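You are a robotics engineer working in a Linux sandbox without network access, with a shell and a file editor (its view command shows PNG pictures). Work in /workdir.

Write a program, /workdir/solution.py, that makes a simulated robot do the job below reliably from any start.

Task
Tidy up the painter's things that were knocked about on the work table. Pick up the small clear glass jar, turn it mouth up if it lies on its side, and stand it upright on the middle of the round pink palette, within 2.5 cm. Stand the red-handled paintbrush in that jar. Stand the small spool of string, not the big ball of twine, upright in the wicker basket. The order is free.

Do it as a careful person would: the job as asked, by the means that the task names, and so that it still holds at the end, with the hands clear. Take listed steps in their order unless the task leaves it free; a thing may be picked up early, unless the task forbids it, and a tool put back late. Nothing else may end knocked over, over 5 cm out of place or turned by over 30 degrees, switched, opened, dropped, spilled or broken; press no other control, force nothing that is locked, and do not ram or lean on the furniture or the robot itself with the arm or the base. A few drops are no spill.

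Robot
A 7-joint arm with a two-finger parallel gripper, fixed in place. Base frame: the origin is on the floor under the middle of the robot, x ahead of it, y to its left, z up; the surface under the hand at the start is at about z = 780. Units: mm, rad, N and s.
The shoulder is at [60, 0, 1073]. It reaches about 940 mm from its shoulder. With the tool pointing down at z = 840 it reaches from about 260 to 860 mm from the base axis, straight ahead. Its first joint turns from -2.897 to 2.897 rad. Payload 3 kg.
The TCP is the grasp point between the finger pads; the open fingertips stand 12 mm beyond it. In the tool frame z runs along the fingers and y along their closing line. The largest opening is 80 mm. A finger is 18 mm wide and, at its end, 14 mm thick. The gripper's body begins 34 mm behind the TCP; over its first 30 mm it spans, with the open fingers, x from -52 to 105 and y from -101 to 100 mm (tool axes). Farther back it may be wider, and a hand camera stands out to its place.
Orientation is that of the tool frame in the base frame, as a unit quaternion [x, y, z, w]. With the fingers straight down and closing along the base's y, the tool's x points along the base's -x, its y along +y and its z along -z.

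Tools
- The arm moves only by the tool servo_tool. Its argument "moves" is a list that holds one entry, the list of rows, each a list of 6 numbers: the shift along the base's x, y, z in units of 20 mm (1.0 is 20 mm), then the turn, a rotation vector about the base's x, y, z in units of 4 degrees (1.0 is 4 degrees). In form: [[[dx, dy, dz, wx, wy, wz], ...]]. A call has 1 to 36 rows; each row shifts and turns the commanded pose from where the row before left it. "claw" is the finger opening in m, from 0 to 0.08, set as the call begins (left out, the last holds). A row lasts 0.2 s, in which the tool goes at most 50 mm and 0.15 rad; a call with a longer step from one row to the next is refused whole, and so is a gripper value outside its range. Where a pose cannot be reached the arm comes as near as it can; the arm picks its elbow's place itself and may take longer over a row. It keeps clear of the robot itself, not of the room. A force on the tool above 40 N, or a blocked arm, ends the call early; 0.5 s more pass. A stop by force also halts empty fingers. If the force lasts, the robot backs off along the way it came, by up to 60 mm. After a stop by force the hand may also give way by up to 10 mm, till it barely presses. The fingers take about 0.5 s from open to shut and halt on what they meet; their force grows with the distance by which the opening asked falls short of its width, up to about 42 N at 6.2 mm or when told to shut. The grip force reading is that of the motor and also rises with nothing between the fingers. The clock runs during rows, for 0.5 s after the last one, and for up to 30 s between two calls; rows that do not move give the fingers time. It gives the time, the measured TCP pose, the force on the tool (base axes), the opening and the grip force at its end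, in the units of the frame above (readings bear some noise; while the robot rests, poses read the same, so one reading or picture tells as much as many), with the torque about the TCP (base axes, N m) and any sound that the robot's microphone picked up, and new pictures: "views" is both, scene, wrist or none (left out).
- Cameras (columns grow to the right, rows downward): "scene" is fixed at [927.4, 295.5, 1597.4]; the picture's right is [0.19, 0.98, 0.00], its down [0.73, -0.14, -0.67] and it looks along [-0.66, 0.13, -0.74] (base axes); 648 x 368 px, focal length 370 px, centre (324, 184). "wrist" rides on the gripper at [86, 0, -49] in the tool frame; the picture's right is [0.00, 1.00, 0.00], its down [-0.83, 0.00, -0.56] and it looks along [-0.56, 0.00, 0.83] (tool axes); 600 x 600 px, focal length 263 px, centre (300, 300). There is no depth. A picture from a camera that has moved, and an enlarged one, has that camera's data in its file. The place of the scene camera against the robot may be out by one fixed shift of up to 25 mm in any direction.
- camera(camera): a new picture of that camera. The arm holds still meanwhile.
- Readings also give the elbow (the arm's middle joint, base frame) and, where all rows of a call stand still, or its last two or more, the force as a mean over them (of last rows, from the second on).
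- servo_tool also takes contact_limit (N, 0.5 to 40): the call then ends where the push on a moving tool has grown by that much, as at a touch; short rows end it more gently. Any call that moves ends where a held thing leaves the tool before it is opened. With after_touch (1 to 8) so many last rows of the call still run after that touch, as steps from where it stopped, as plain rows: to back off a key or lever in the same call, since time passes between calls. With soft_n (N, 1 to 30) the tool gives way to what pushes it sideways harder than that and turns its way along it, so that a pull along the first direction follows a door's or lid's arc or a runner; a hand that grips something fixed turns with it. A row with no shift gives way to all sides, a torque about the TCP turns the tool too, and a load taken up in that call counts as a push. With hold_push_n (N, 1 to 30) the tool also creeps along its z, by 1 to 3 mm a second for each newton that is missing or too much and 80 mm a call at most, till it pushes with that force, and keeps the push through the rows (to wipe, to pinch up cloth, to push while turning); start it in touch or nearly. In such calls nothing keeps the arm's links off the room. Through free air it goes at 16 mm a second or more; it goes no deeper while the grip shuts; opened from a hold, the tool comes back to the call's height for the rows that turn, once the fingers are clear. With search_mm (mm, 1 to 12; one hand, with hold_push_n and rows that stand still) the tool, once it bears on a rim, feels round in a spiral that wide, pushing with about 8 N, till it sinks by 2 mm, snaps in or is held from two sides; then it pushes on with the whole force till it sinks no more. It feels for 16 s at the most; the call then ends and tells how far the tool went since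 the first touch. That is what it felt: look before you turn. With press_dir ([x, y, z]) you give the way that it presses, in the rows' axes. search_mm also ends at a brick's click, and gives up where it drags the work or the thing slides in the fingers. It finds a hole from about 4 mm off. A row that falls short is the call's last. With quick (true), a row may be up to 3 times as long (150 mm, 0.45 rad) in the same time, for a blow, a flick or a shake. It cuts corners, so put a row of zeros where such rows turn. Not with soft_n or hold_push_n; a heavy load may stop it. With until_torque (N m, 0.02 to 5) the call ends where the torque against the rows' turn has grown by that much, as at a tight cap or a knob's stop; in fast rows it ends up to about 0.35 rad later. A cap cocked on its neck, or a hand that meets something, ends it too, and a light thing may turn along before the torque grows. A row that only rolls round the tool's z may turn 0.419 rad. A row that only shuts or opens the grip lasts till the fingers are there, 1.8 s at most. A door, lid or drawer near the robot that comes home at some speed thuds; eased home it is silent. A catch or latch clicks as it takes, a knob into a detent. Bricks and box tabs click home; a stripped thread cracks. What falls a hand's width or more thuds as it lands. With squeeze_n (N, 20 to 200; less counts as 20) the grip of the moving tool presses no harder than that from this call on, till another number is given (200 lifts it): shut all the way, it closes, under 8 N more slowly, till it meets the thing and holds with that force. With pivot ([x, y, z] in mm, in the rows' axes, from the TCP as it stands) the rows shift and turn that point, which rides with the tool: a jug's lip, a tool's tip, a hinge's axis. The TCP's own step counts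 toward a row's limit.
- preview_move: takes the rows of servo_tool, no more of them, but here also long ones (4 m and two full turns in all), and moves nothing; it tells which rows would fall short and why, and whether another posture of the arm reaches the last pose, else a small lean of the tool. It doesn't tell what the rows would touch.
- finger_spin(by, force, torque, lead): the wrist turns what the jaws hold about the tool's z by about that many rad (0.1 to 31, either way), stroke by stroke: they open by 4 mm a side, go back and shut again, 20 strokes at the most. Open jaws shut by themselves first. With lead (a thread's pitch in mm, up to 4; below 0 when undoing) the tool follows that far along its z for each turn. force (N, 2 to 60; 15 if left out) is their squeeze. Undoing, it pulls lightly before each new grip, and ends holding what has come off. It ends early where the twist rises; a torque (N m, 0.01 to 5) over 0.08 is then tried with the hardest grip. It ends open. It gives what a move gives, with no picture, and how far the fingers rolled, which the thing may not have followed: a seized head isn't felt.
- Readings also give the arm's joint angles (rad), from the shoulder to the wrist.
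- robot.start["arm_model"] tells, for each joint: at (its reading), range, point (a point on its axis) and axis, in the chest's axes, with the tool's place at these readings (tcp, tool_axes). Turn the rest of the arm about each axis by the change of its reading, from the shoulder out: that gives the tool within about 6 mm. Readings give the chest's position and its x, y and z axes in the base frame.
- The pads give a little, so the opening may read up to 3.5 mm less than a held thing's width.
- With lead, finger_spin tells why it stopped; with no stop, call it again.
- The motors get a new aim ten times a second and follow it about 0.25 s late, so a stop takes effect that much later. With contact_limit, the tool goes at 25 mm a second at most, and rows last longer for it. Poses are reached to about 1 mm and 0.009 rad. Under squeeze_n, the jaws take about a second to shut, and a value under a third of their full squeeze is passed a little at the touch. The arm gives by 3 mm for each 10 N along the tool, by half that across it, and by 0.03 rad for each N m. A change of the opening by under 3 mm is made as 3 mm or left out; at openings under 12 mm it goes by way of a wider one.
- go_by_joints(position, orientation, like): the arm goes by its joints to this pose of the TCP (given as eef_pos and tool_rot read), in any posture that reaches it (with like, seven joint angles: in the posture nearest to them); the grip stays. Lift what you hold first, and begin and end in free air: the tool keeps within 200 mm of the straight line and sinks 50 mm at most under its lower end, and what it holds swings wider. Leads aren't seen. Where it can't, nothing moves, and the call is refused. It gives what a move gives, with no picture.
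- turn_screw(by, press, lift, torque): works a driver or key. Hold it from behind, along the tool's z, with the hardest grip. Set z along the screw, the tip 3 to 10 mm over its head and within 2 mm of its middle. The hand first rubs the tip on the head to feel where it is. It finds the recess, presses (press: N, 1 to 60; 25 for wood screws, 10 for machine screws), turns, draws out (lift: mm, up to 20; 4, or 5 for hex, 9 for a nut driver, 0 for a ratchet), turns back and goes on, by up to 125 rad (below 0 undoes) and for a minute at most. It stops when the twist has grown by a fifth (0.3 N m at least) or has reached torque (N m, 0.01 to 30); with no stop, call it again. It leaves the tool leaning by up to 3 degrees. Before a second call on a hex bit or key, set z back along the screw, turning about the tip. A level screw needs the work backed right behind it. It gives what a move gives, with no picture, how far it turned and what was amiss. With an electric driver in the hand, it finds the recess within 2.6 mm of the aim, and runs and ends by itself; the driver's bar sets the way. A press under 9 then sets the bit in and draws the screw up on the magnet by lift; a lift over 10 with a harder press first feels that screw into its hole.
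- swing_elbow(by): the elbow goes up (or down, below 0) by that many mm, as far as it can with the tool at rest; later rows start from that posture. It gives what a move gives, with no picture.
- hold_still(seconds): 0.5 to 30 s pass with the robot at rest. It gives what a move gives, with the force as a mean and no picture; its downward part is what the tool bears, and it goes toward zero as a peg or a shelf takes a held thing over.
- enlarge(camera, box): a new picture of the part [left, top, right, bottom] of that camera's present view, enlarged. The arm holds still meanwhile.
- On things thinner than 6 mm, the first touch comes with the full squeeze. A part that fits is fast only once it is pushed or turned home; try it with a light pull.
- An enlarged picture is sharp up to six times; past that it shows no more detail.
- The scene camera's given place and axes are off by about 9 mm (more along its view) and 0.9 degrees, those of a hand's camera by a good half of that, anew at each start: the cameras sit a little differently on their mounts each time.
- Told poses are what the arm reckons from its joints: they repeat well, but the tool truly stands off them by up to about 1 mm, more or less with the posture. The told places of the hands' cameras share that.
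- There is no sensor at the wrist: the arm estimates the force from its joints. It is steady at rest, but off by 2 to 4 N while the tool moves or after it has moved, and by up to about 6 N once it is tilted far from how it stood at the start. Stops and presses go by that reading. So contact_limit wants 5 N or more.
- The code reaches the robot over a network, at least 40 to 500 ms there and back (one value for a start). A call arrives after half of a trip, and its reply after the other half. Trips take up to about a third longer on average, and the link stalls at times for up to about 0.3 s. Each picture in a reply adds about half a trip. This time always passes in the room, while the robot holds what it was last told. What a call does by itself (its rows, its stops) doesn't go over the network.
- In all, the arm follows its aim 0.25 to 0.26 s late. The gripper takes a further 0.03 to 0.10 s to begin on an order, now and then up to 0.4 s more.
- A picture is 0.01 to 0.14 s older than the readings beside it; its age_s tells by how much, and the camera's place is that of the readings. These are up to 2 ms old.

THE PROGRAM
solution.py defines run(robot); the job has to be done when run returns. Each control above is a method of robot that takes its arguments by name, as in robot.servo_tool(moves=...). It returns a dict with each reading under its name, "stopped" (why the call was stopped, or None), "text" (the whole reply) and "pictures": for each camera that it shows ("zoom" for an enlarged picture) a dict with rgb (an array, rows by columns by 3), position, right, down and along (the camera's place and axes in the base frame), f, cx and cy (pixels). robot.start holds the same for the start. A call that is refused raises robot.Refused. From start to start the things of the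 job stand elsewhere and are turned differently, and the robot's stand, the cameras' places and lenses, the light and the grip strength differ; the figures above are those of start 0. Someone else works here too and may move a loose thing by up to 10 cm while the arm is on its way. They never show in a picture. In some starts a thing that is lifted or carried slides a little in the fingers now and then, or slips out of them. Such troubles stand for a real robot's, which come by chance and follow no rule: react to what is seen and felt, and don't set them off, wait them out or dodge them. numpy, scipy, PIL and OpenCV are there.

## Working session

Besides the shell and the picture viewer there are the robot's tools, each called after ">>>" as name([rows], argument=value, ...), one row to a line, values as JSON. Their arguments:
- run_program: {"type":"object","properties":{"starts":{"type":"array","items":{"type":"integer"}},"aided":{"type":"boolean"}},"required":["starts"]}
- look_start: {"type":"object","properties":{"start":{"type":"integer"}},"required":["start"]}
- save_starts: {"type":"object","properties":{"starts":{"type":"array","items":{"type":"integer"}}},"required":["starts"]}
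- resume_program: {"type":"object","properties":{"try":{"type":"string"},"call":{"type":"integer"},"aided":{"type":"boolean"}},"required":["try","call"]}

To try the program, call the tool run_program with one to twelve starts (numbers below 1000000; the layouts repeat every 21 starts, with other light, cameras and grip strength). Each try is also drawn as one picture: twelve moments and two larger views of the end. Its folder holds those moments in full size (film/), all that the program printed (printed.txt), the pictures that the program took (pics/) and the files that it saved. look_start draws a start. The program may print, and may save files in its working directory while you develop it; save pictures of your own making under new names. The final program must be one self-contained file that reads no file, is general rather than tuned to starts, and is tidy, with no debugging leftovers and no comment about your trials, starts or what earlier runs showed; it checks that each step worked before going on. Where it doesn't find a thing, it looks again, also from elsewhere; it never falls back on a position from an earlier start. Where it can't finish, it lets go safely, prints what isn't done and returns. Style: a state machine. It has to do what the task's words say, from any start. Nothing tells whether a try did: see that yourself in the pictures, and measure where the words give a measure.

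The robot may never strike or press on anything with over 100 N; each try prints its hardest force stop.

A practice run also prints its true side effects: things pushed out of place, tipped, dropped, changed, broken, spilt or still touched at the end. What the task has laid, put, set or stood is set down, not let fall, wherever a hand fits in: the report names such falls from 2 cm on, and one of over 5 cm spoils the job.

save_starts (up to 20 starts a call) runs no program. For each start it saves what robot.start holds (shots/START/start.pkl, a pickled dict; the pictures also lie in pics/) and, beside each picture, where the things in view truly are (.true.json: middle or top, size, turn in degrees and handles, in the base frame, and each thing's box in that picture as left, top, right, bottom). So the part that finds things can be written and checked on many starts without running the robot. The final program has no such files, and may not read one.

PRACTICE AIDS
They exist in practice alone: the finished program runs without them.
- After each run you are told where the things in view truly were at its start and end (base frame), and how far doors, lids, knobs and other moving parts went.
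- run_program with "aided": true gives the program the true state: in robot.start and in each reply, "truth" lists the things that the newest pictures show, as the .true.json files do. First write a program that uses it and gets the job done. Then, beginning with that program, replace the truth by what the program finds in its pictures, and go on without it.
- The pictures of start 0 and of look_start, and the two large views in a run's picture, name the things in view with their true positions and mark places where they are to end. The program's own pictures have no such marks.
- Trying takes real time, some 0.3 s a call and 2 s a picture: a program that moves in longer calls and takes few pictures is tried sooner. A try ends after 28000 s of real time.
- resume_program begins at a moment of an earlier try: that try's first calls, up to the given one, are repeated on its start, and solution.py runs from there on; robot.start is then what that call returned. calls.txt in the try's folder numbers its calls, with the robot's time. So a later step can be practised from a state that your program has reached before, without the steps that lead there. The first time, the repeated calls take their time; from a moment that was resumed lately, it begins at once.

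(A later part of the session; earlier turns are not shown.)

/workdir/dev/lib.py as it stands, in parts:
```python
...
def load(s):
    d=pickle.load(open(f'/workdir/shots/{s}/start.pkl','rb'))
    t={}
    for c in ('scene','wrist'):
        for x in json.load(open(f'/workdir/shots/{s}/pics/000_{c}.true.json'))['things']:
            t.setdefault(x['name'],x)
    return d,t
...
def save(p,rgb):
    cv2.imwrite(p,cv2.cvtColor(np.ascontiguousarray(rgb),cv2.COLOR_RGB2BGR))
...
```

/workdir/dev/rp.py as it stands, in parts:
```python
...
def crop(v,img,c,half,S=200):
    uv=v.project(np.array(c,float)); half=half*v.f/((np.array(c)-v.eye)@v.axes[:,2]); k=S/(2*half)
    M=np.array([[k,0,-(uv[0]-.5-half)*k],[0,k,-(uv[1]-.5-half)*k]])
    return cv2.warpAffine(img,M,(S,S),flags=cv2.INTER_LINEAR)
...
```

View /tmp/ends038.png

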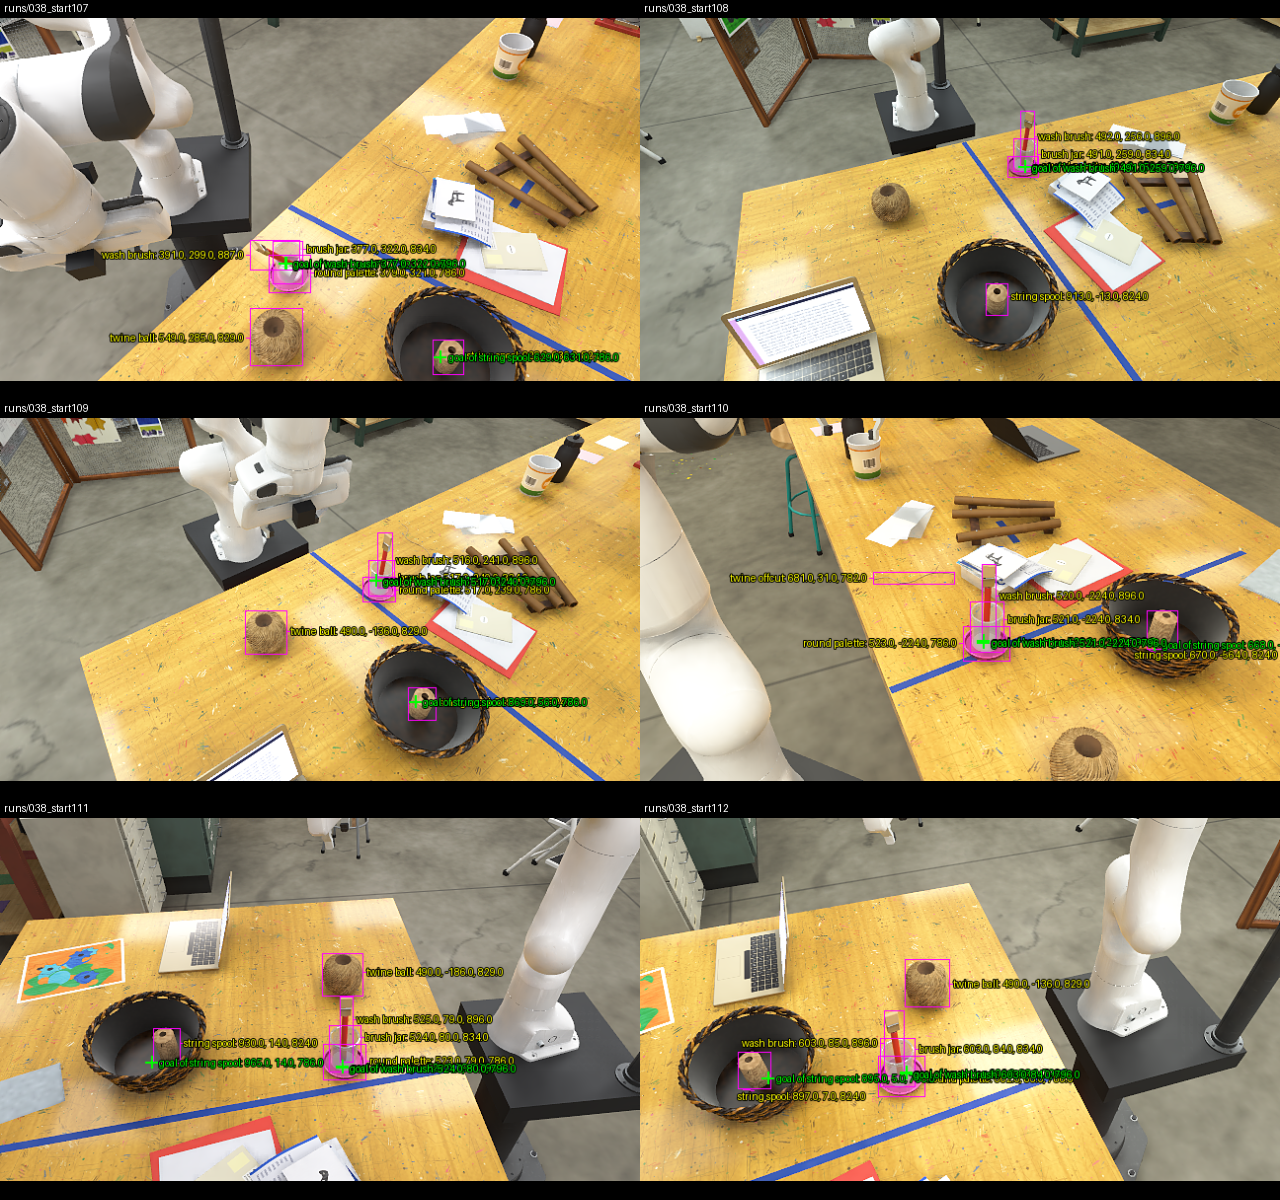

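```bash
cd /workdir; cat > dev/ends.py <<'E'
from PIL import Image, ImageDraw
import glob, sys
ds=sorted(d for a in sys.argv[1:] for d in glob.glob(f'/workdir/runs/{a}_*'))
W=Image.new('RGB',(1280,(len(ds)+1)//2*400))
for k,d in enumerate(ds):
    im=Image.open(d+'/film.png').crop((0,600,640,1000)); ImageDraw.Draw(im).text((4,2),d,fill='white'); W.paste(im,(640*(k%2),400*(k//2)))
W.save('/tmp/ends.png')
E
python3 dev/ends.py 039
```

```text
(no output)
```

View /tmp/ends.png

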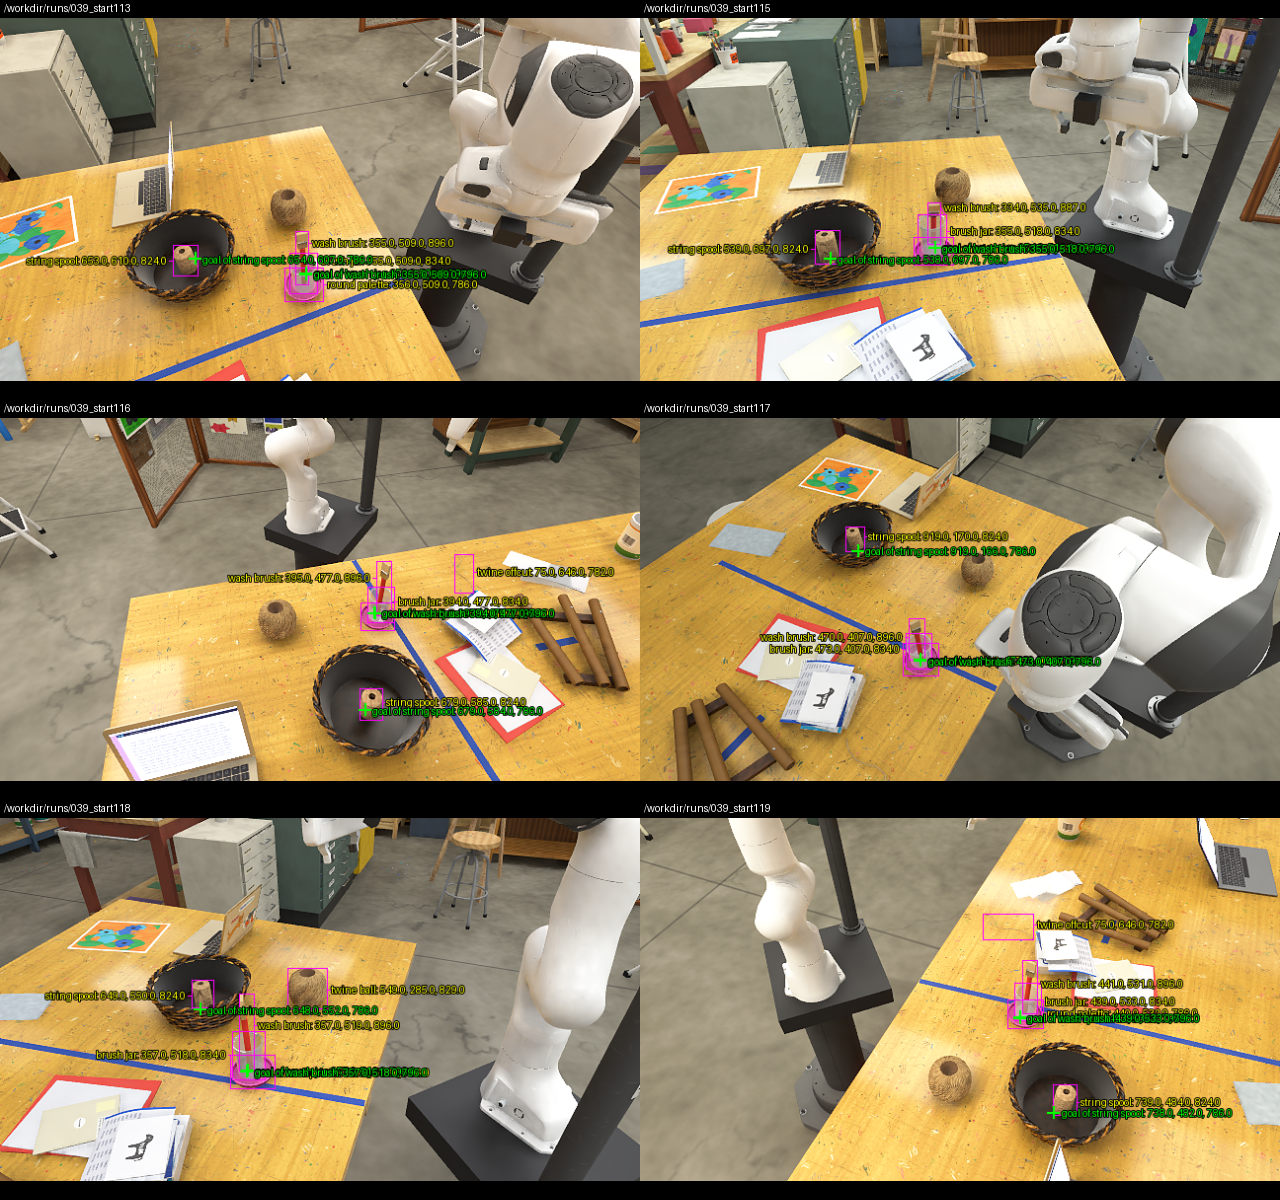

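>>> run_program(starts=[120,121,122,123])

```text
start 120: the program ran to its end; ended at 270 s after 122 calls; force stops 0; side effects: none; picture: runs/040_start120/film.png
truly, at the start (base frame, mm): brush jar middle [484.0, 213.0, 819.0], turned 56.0 degrees; round palette middle [465.0, 272.0, 786.0], turned -174.0 degrees; string spool middle [294.0, 403.0, 818.0], turned -159.0 degrees; wicker basket top [925.0, 237.0, 786.0], turned 40.0 degrees; wash brush middle [301.0, 181.0, 786.0], turned 61.0 degrees; wash brush jar top [485.0, 176.0, 810.0], turned 56.0 degrees; twine ball middle [490.0, 67.0, 829.0], turned 91.0 degrees; stickered laptop lid middle [805.0, -170.0, 876.0], turned to 107.0 degrees (shut 0.0, open 135.0)
truly, at the end (base frame, mm): brush jar middle [463.0, 271.0, 834.0], turned -146.0 degrees; round palette middle [464.0, 272.0, 786.0], turned -174.0 degrees; string spool middle [893.0, 230.0, 824.0], turned -144.0 degrees; wicker basket top [925.0, 237.0, 786.0], turned 40.0 degrees; wash brush middle [461.0, 272.0, 896.0], turned 98.0 degrees; wash brush jar top [463.0, 271.0, 796.0], turned -146.0 degrees
truly, parts that move: stickered laptop lid turns from 0 (shut) to 135 (open) degrees: 107 at the start, 107 to 107 on the way, 107 at the end
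Done.

start 121: the program ran to its end; ended at 451 s after 182 calls; force stops 0; side effects: none; picture: runs/040_start121/film.png
truly, at the start (base frame, mm): brush jar middle [469.0, 307.0, 811.0], turned -140.0 degrees; round palette middle [150.0, 479.0, 786.0], turned 114.0 degrees; string spool middle [6.0, 667.0, 818.0], turned 132.0 degrees; wicker basket top [750.0, 585.0, 786.0], turned -135.0 degrees; wash brush middle [221.0, 374.0, 786.0], turned 62.0 degrees; wash brush jar top [496.0, 280.0, 810.0], turned -140.0 degrees; card set middle [228.0, 698.0, 828.0], turned 162.0 degrees; card set middle [221.0, 697.0, 825.0], turned 157.0 degrees; card set middle [219.0, 694.0, 822.0], turned 165.0 degrees; card set middle [214.0, 691.0, 819.0], turned 153.0 degrees; paperback book middle [232.0, 677.0, 797.0], turned 155.0 degrees; card set middle [209.0, 694.0, 816.0], turned 161.0 degrees; class timetable middle [255.0, 725.0, 808.0], its own corners [[362.0, 758.0, 791.0], [205.0, 823.0, 789.0], [148.0, 690.0, 814.0], [305.0, 623.0, 814.0]], 100% lying open; twine ball middle [549.0, 215.0, 829.0], turned 135.0 degrees; twine offcut middle [40.0, 611.0, 782.0]
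truly, at the end (base frame, mm): brush jar middle [148.0, 477.0, 834.0], turned -135.0 degrees; round palette middle [150.0, 480.0, 786.0], turned 114.0 degrees; string spool middle [725.0, 567.0, 824.0], turned 141.0 degrees; wicker basket top [750.0, 585.0, 786.0], turned -135.0 degrees; wash brush middle [148.0, 477.0, 896.0], turned -25.0 degrees; wash brush jar top [148.0, 477.0, 796.0], turned -135.0 degrees
truly, parts that move: stickered laptop lid turns from 0 (shut) to 135 (open) degrees: 107 at the start, 107 to 107 on the way, 107 at the end
carry was interrupted: stopped in row 24: the held thing left the tool; the commanded pose is now the measured one
carry was interrupted: stopped in row 5: the held thing left the tool; the commanded pose is now the measured one
Done.

start 122: the program ran to its end; ended at 351 s after 141 calls; force stops 0; side effects: none; picture: runs/040_start122/film.png
truly, at the start (base frame, mm): brush jar middle [434.0, 343.0, 811.0], turned -140.0 degrees; round palette middle [375.0, 473.0, 786.0], turned 21.0 degrees; string spool middle [325.0, 585.0, 818.0], turned -127.0 degrees; wicker basket top [614.0, 600.0, 786.0], turned -146.0 degrees; wash brush middle [65.0, 380.0, 786.0], turned -44.0 degrees; wash brush jar top [461.0, 315.0, 810.0], turned -140.0 degrees
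truly, at the end (base frame, mm): brush jar middle [374.0, 474.0, 834.0], turned 178.0 degrees; round palette middle [376.0, 473.0, 786.0], turned 21.0 degrees; string spool middle [614.0, 599.0, 824.0], turned -107.0 degrees; wash brush middle [373.0, 472.0, 896.0], turned 53.0 degrees; wash brush jar top [374.0, 474.0, 796.0], turned 178.0 degrees; twine offcut middle [5.0, 646.0, 782.0]
truly, parts that move: stickered laptop lid turns from 0 (shut) to 135 (open) degrees: 107 at the start, 107 to 107 on the way, 107 at the end
Done.

start 123: the program ran to its end; ended at 259 s after 120 calls; force stops 0; side effects: none; picture: runs/040_start123/film.png
truly, at the start (base frame, mm): brush jar middle [499.0, 86.0, 811.0], turned 175.0 degrees; round palette middle [512.0, 208.0, 786.0], turned 130.0 degrees; string spool middle [402.0, 661.0, 818.0], turned -87.0 degrees; wicker basket top [873.0, 108.0, 786.0], turned -49.0 degrees; wash brush middle [281.0, 479.0, 786.0], turned -93.0 degrees; wash brush jar top [498.0, 47.0, 810.0], turned 175.0 degrees; twine ball middle [490.0, -36.0, 829.0], turned 90.0 degrees; stickered laptop lid middle [805.0, -270.0, 876.0], turned to 107.0 degrees (shut 0.0, open 135.0)
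truly, at the end (base frame, mm): brush jar middle [513.0, 207.0, 834.0], turned 147.0 degrees; round palette middle [512.0, 208.0, 786.0], turned 130.0 degrees; string spool middle [875.0, 109.0, 824.0], turned -112.0 degrees; wicker basket top [873.0, 108.0, 786.0], turned -49.0 degrees; wash brush middle [488.0, 216.0, 887.0], turned 160.0 degrees; wash brush jar top [513.0, 207.0, 796.0], turned 147.0 degrees; twine ball middle [490.0, -36.0, 829.0], turned 90.0 degrees; stickered laptop lid middle [805.0, -270.0, 876.0], turned to 107.0 degrees (shut 0.0, open 135.0)
truly, parts that move: stickered laptop lid turns from 0 (shut) to 135 (open) degrees: 107 at the start, 107 to 107 on the way, 107 at the end
Done.
```

>>> run_program(starts=[124,125,126,127])

```text
start 124: the program ran to its end; ended at 274 s after 119 calls; force stops 0; side effects: none; picture: runs/041_start124/film.png
truly, at the start (base frame, mm): brush jar middle [374.0, 405.0, 818.0], turned -169.0 degrees; round palette middle [319.0, 448.0, 786.0], turned -75.0 degrees; string spool middle [235.0, 626.0, 818.0], turned 35.0 degrees; wicker basket top [587.0, 675.0, 786.0], turned 56.0 degrees; wash brush middle [193.0, 426.0, 786.0], turned -51.0 degrees; wash brush jar top [400.0, 377.0, 810.0], turned -169.0 degrees; twine ball middle [475.0, 288.0, 829.0], turned 136.0 degrees
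truly, at the end (base frame, mm): brush jar middle [318.0, 447.0, 834.0], turned -105.0 degrees; round palette middle [318.0, 448.0, 786.0], turned -75.0 degrees; string spool middle [588.0, 676.0, 824.0], turned 27.0 degrees; wicker basket top [587.0, 675.0, 786.0], turned 56.0 degrees; wash brush middle [317.0, 448.0, 896.0], turned -131.0 degrees; wash brush jar top [318.0, 447.0, 796.0], turned -105.0 degrees
truly, parts that move: stickered laptop lid turns from 0 (shut) to 135 (open) degrees: 107 at the start, 107 to 107 on the way, 107 at the end
Done.

start 125: the program ran to its end; ended at 280 s after 121 calls; force stops 0; side effects: none; picture: runs/041_start125/film.png
truly, at the start (base frame, mm): brush jar middle [469.0, 378.0, 811.0], turned -140.0 degrees; round palette middle [309.0, 400.0, 786.0], turned 26.0 degrees; string spool middle [231.0, 489.0, 818.0], turned -15.0 degrees; wicker basket top [629.0, 645.0, 786.0], turned -99.0 degrees; wash brush middle [371.0, 209.0, 786.0], turned -26.0 degrees; wash brush jar top [496.0, 350.0, 810.0], turned -140.0 degrees
truly, at the end (base frame, mm): brush jar middle [310.0, 399.0, 834.0], turned -180.0 degrees; round palette middle [309.0, 400.0, 786.0], turned 26.0 degrees; string spool middle [630.0, 647.0, 824.0], turned 7.0 degrees; wicker basket top [629.0, 645.0, 786.0], turned -99.0 degrees; wash brush middle [328.0, 380.0, 894.0], turned -47.0 degrees; wash brush jar top [310.0, 399.0, 796.0], turned -180.0 degrees; twine offcut middle [40.0, 681.0, 782.0]
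truly, parts that move: stickered laptop lid turns from 0 (shut) to 135 (open) degrees: 107 at the start, 107 to 107 on the way, 107 at the end
Done.

start 126: the program ran to its end; ended at 329 s after 152 calls; force stops 0; side effects: none; picture: runs/041_start126/film.png
truly, at the start (base frame, mm): brush jar middle [398.0, 378.0, 811.0], turned -140.0 degrees; round palette middle [308.0, 499.0, 786.0], turned 6.0 degrees; string spool middle [227.0, 614.0, 818.0], turned 28.0 degrees; wicker basket top [594.0, 641.0, 786.0], turned -30.0 degrees; wash brush middle [137.0, 431.0, 786.0], turned -48.0 degrees; wash brush jar top [425.0, 350.0, 810.0], turned -140.0 degrees; twine ball middle [478.0, 285.0, 829.0], turned 135.0 degrees
truly, at the end (base frame, mm): brush jar middle [306.0, 500.0, 834.0], turned -160.0 degrees; round palette middle [308.0, 499.0, 786.0], turned 7.0 degrees; string spool middle [592.0, 634.0, 824.0], turned 3.0 degrees; wicker basket top [594.0, 641.0, 786.0], turned -31.0 degrees; wash brush middle [302.0, 499.0, 896.0], turned 146.0 degrees; wash brush jar top [306.0, 500.0, 796.0], turned -160.0 degrees; twine ball middle [478.0, 285.0, 829.0], turned 135.0 degrees
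truly, parts that move: stickered laptop lid turns from 0 (shut) to 135 (open) degrees: 107 at the start, 107 to 107 on the way, 107 at the end
carry was interrupted: stopped in row 4: the held thing left the tool; the commanded pose is now the measured one
Done.

start 127: the program ran to its end; ended at 332 s after 144 calls; force stops 0; side effects: none; picture: runs/041_start127/film.png
truly, at the start (base frame, mm): brush jar middle [434.0, 343.0, 811.0], turned -140.0 degrees; round palette middle [260.0, 446.0, 786.0], turned -103.0 degrees; string spool middle [361.0, 560.0, 818.0], turned -178.0 degrees; wicker basket top [657.0, 633.0, 786.0], turned 75.0 degrees; wash brush middle [291.0, 197.0, 786.0], turned -44.0 degrees; wash brush jar top [461.0, 315.0, 810.0], turned -140.0 degrees; twine ball middle [514.0, 250.0, 829.0], turned 135.0 degrees
truly, at the end (base frame, mm): brush jar middle [259.0, 446.0, 834.0], turned 159.0 degrees; round palette middle [260.0, 446.0, 786.0], turned -103.0 degrees; string spool middle [657.0, 633.0, 824.0], turned -176.0 degrees; wicker basket top [657.0, 633.0, 786.0], turned 75.0 degrees; wash brush middle [259.0, 447.0, 896.0], turned 162.0 degrees; wash brush jar top [259.0, 446.0, 796.0], turned 159.0 degrees; twine offcut middle [5.0, 646.0, 782.0]
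truly, parts that move: stickered laptop lid turns from 0 (shut) to 135 (open) degrees: 107 at the start, 107 to 107 on the way, 107 at the end
Done.
```

```bash
cd /workdir; python3 dev/ends.py 040 041; md5sum solution.py
```

```text
77dd2c452d524eb566a943237c31e044  solution.py
```

View /tmp/ends.png

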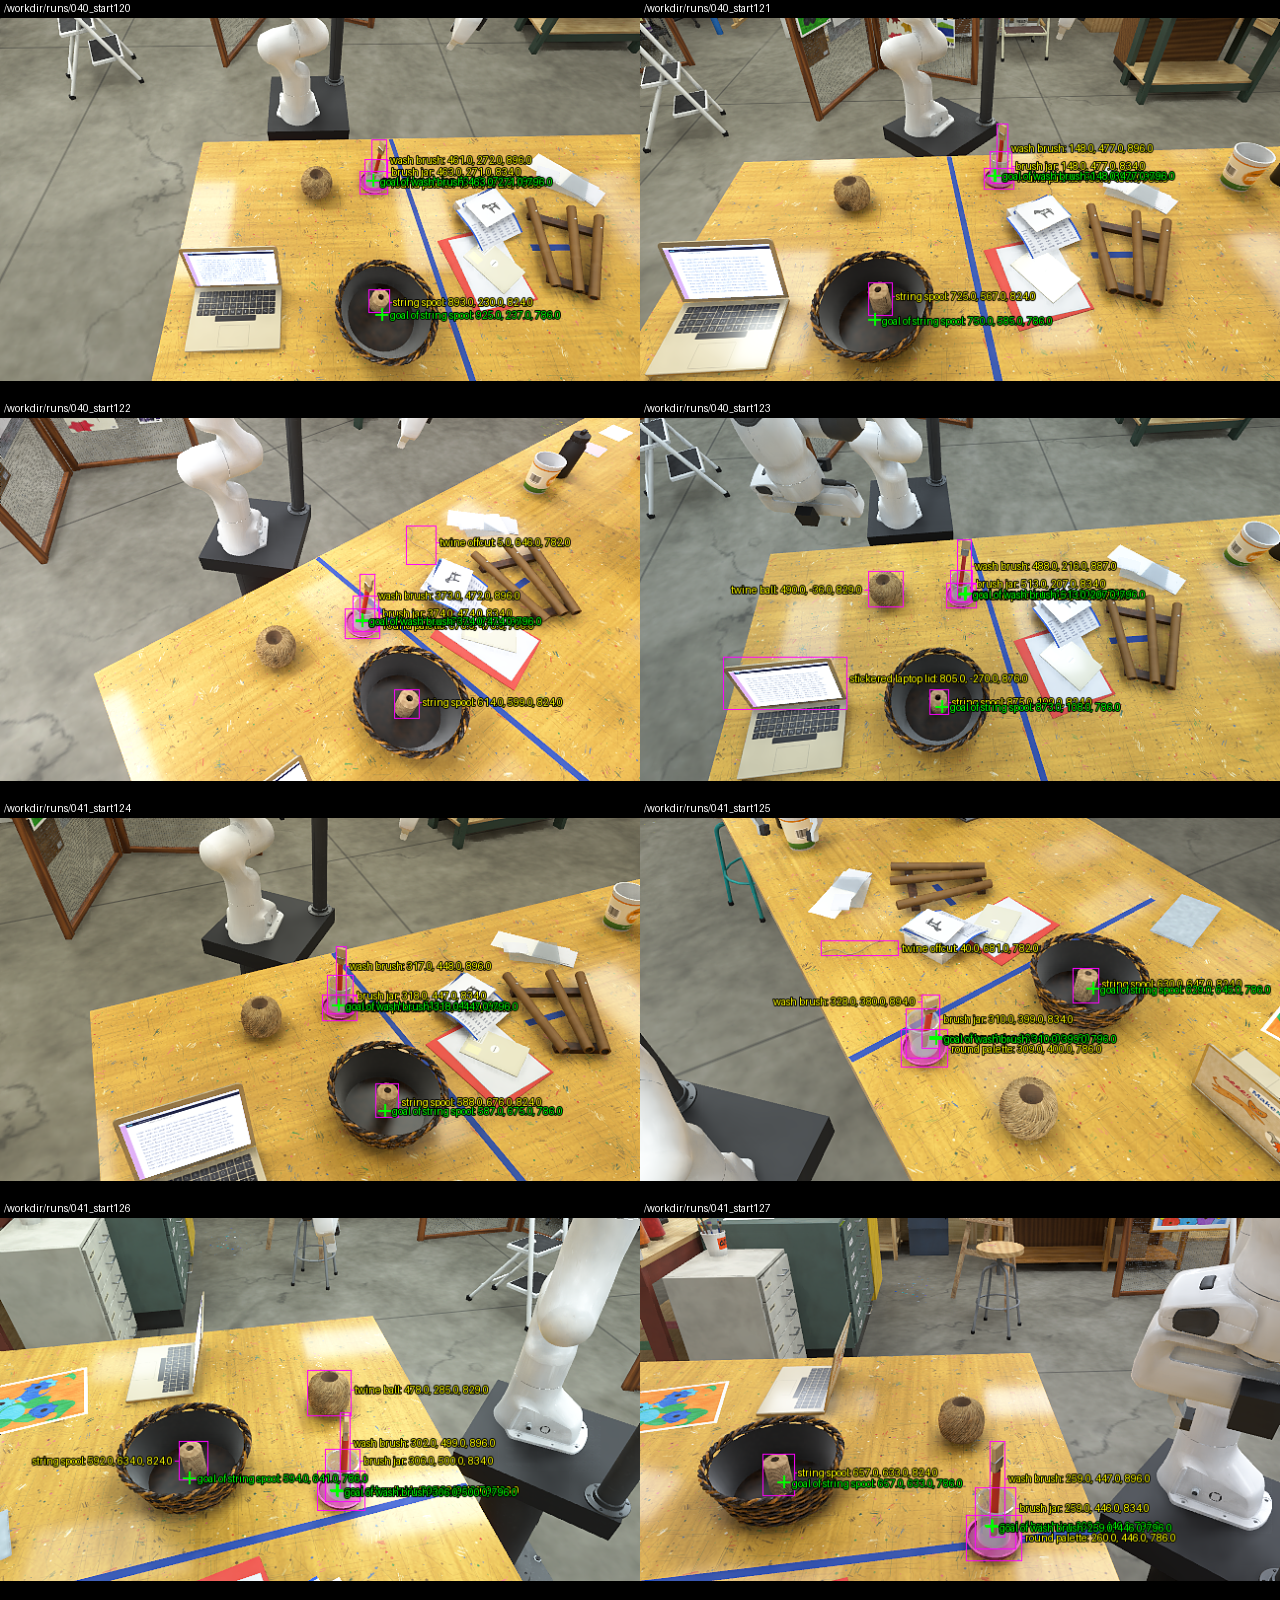

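```bash
cd /workdir && for d in 039_start117 039_start118 040_start122 041_start127; do echo $d; awk '{printf "%s", substr($4,1,1)}' runs/$d/calls.txt; echo; ls runs/$d/pics | grep -c wrist.png; done; ls runs/039_start118/pics | head -8; cmp solution.py runs/041_start127/solution.py && cmp solution.py runs/038_start107/solution.py && echo same file
python3 - <<'E'
from PIL import Image, ImageDraw
import glob, json
W=Image.new('RGB',(1500,3*300))
for r,d in enumerate(('039_start118','040_start122','041_start127')):
    fs=sorted(glob.glob(f'runs/{d}/pics/*wrist.png'))
    z=[round(json.load(open(f[:-3]+'json'))['position'][2]-780) for f in fs]
    print(d,z)
E
```

```text
039_start117
scscscscscscscscscscscscpscsscssscscssssssscscscscscscscscpscsscssscscsssssgscscscscscscscscpscsscssscpscscsssssscscscscg
46
039_start118
scscscscscscscscscscscscpscssscgscscscscscscscpscsscssscscssssssscscscscscscscscpscsscssscscsssssscscscscscscscscpscsscssscpscscpsssssscgscscsc
55
040_start122
scscscscscscscscscscscscpscssscscscscscscscscpscsscssscscssssssscscscscscscscscpscsscssscscsssssscscscscscscscscpscsscssscsscscpsssssscscscsc
55
041_start127
scscscscscscscscscscscscpscssscscscscscscscscpscsscssscscssssssscscscscscscscscpscsscssscscscsssssscgscscscscscscscpscsscssscpsscscsssssscscscsc
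56
000_scene.json
000_scene.png
000_wrist.json
000_wrist.png
002_wrist.json
002_wrist.png
005_wrist.json
005_wrist.png
same file
039_start118 [393, 480, 481, 480, 480, 421, 420, 420, 419, 340, 340, 251, 249, 208, 480, 481, 480, 480, 339, 339, 251, 250, 203, 155, 140, 246, 481, 481, 480, 480, 251, 249, 251, 251, 194, 154, 145, 77, 480, 480, 480, 480, 250, 251, 249, 251, 159, 109, 94, 358, 178, 480, 480, 482, 480]
040_start122 [449, 480, 480, 481, 481, 420, 421, 420, 420, 340, 340, 250, 265, 204, 479, 480, 480, 480, 340, 340, 251, 250, 203, 155, 139, 247, 481, 480, 480, 480, 249, 250, 251, 250, 194, 153, 146, 76, 480, 480, 480, 480, 250, 250, 250, 251, 173, 127, 114, 348, 200, 479, 480, 480, 481]
041_start127 [376, 480, 480, 480, 480, 420, 421, 420, 420, 339, 340, 250, 250, 226, 479, 481, 481, 480, 341, 339, 250, 250, 226, 184, 172, 280, 480, 480, 480, 481, 249, 250, 251, 251, 194, 154, 144, 77, 77, 480, 480, 480, 480, 250, 250, 250, 250, 176, 133, 122, 321, 211, 481, 480, 480, 480]
```

```bash
cd /workdir && python3 - <<'E'
from PIL import Image, ImageDraw
import glob
W=Image.new('RGB',(1200,800))
for r,d in enumerate(('039_start118','040_start122','041_start127')):
    fs=sorted(glob.glob(f'runs/{d}/pics/*wrist.png'))
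    for k,i in enumerate((13,22)):
        im=Image.open(fs[i]).convert('RGB').resize((400,400)); ImageDraw.Draw(im).text((4,385),fs[i][5:],fill='red'); W.paste(im,(400*r,400*k))
W.save('/tmp/appr.png')
E
```

```text
(no output)
```

View /tmp/appr.png

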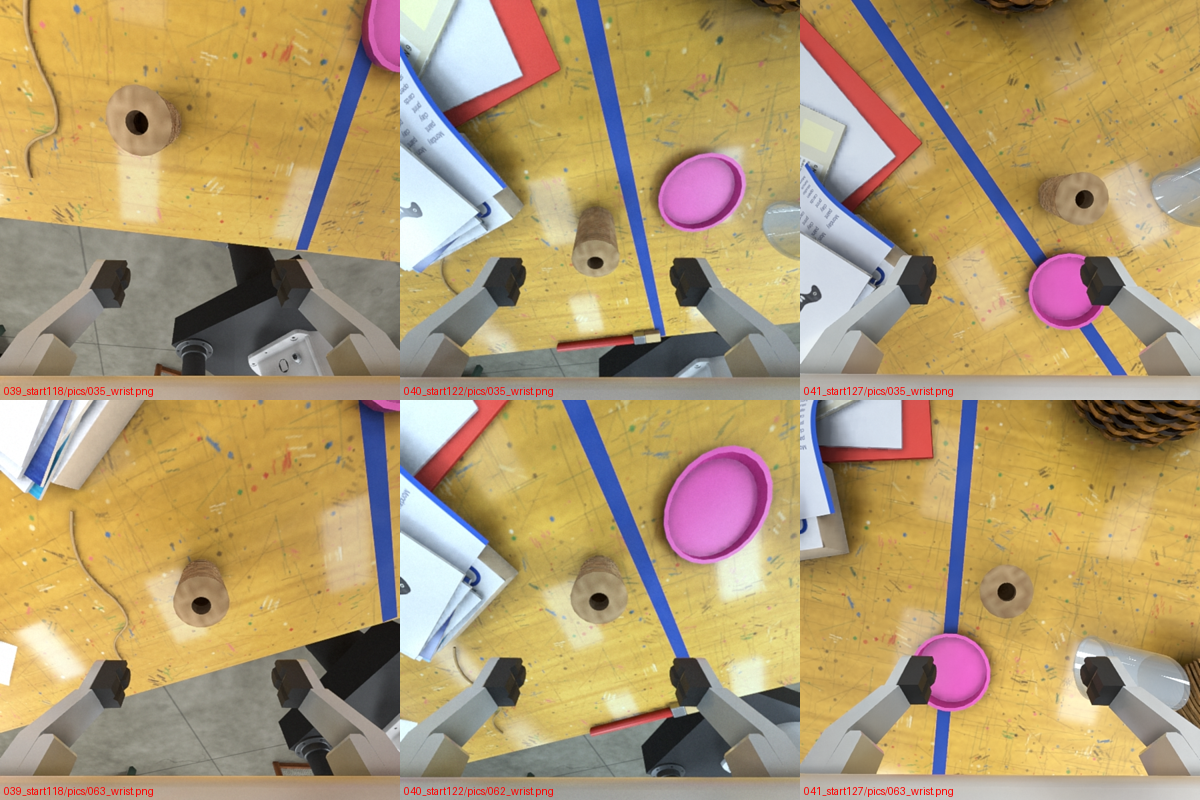

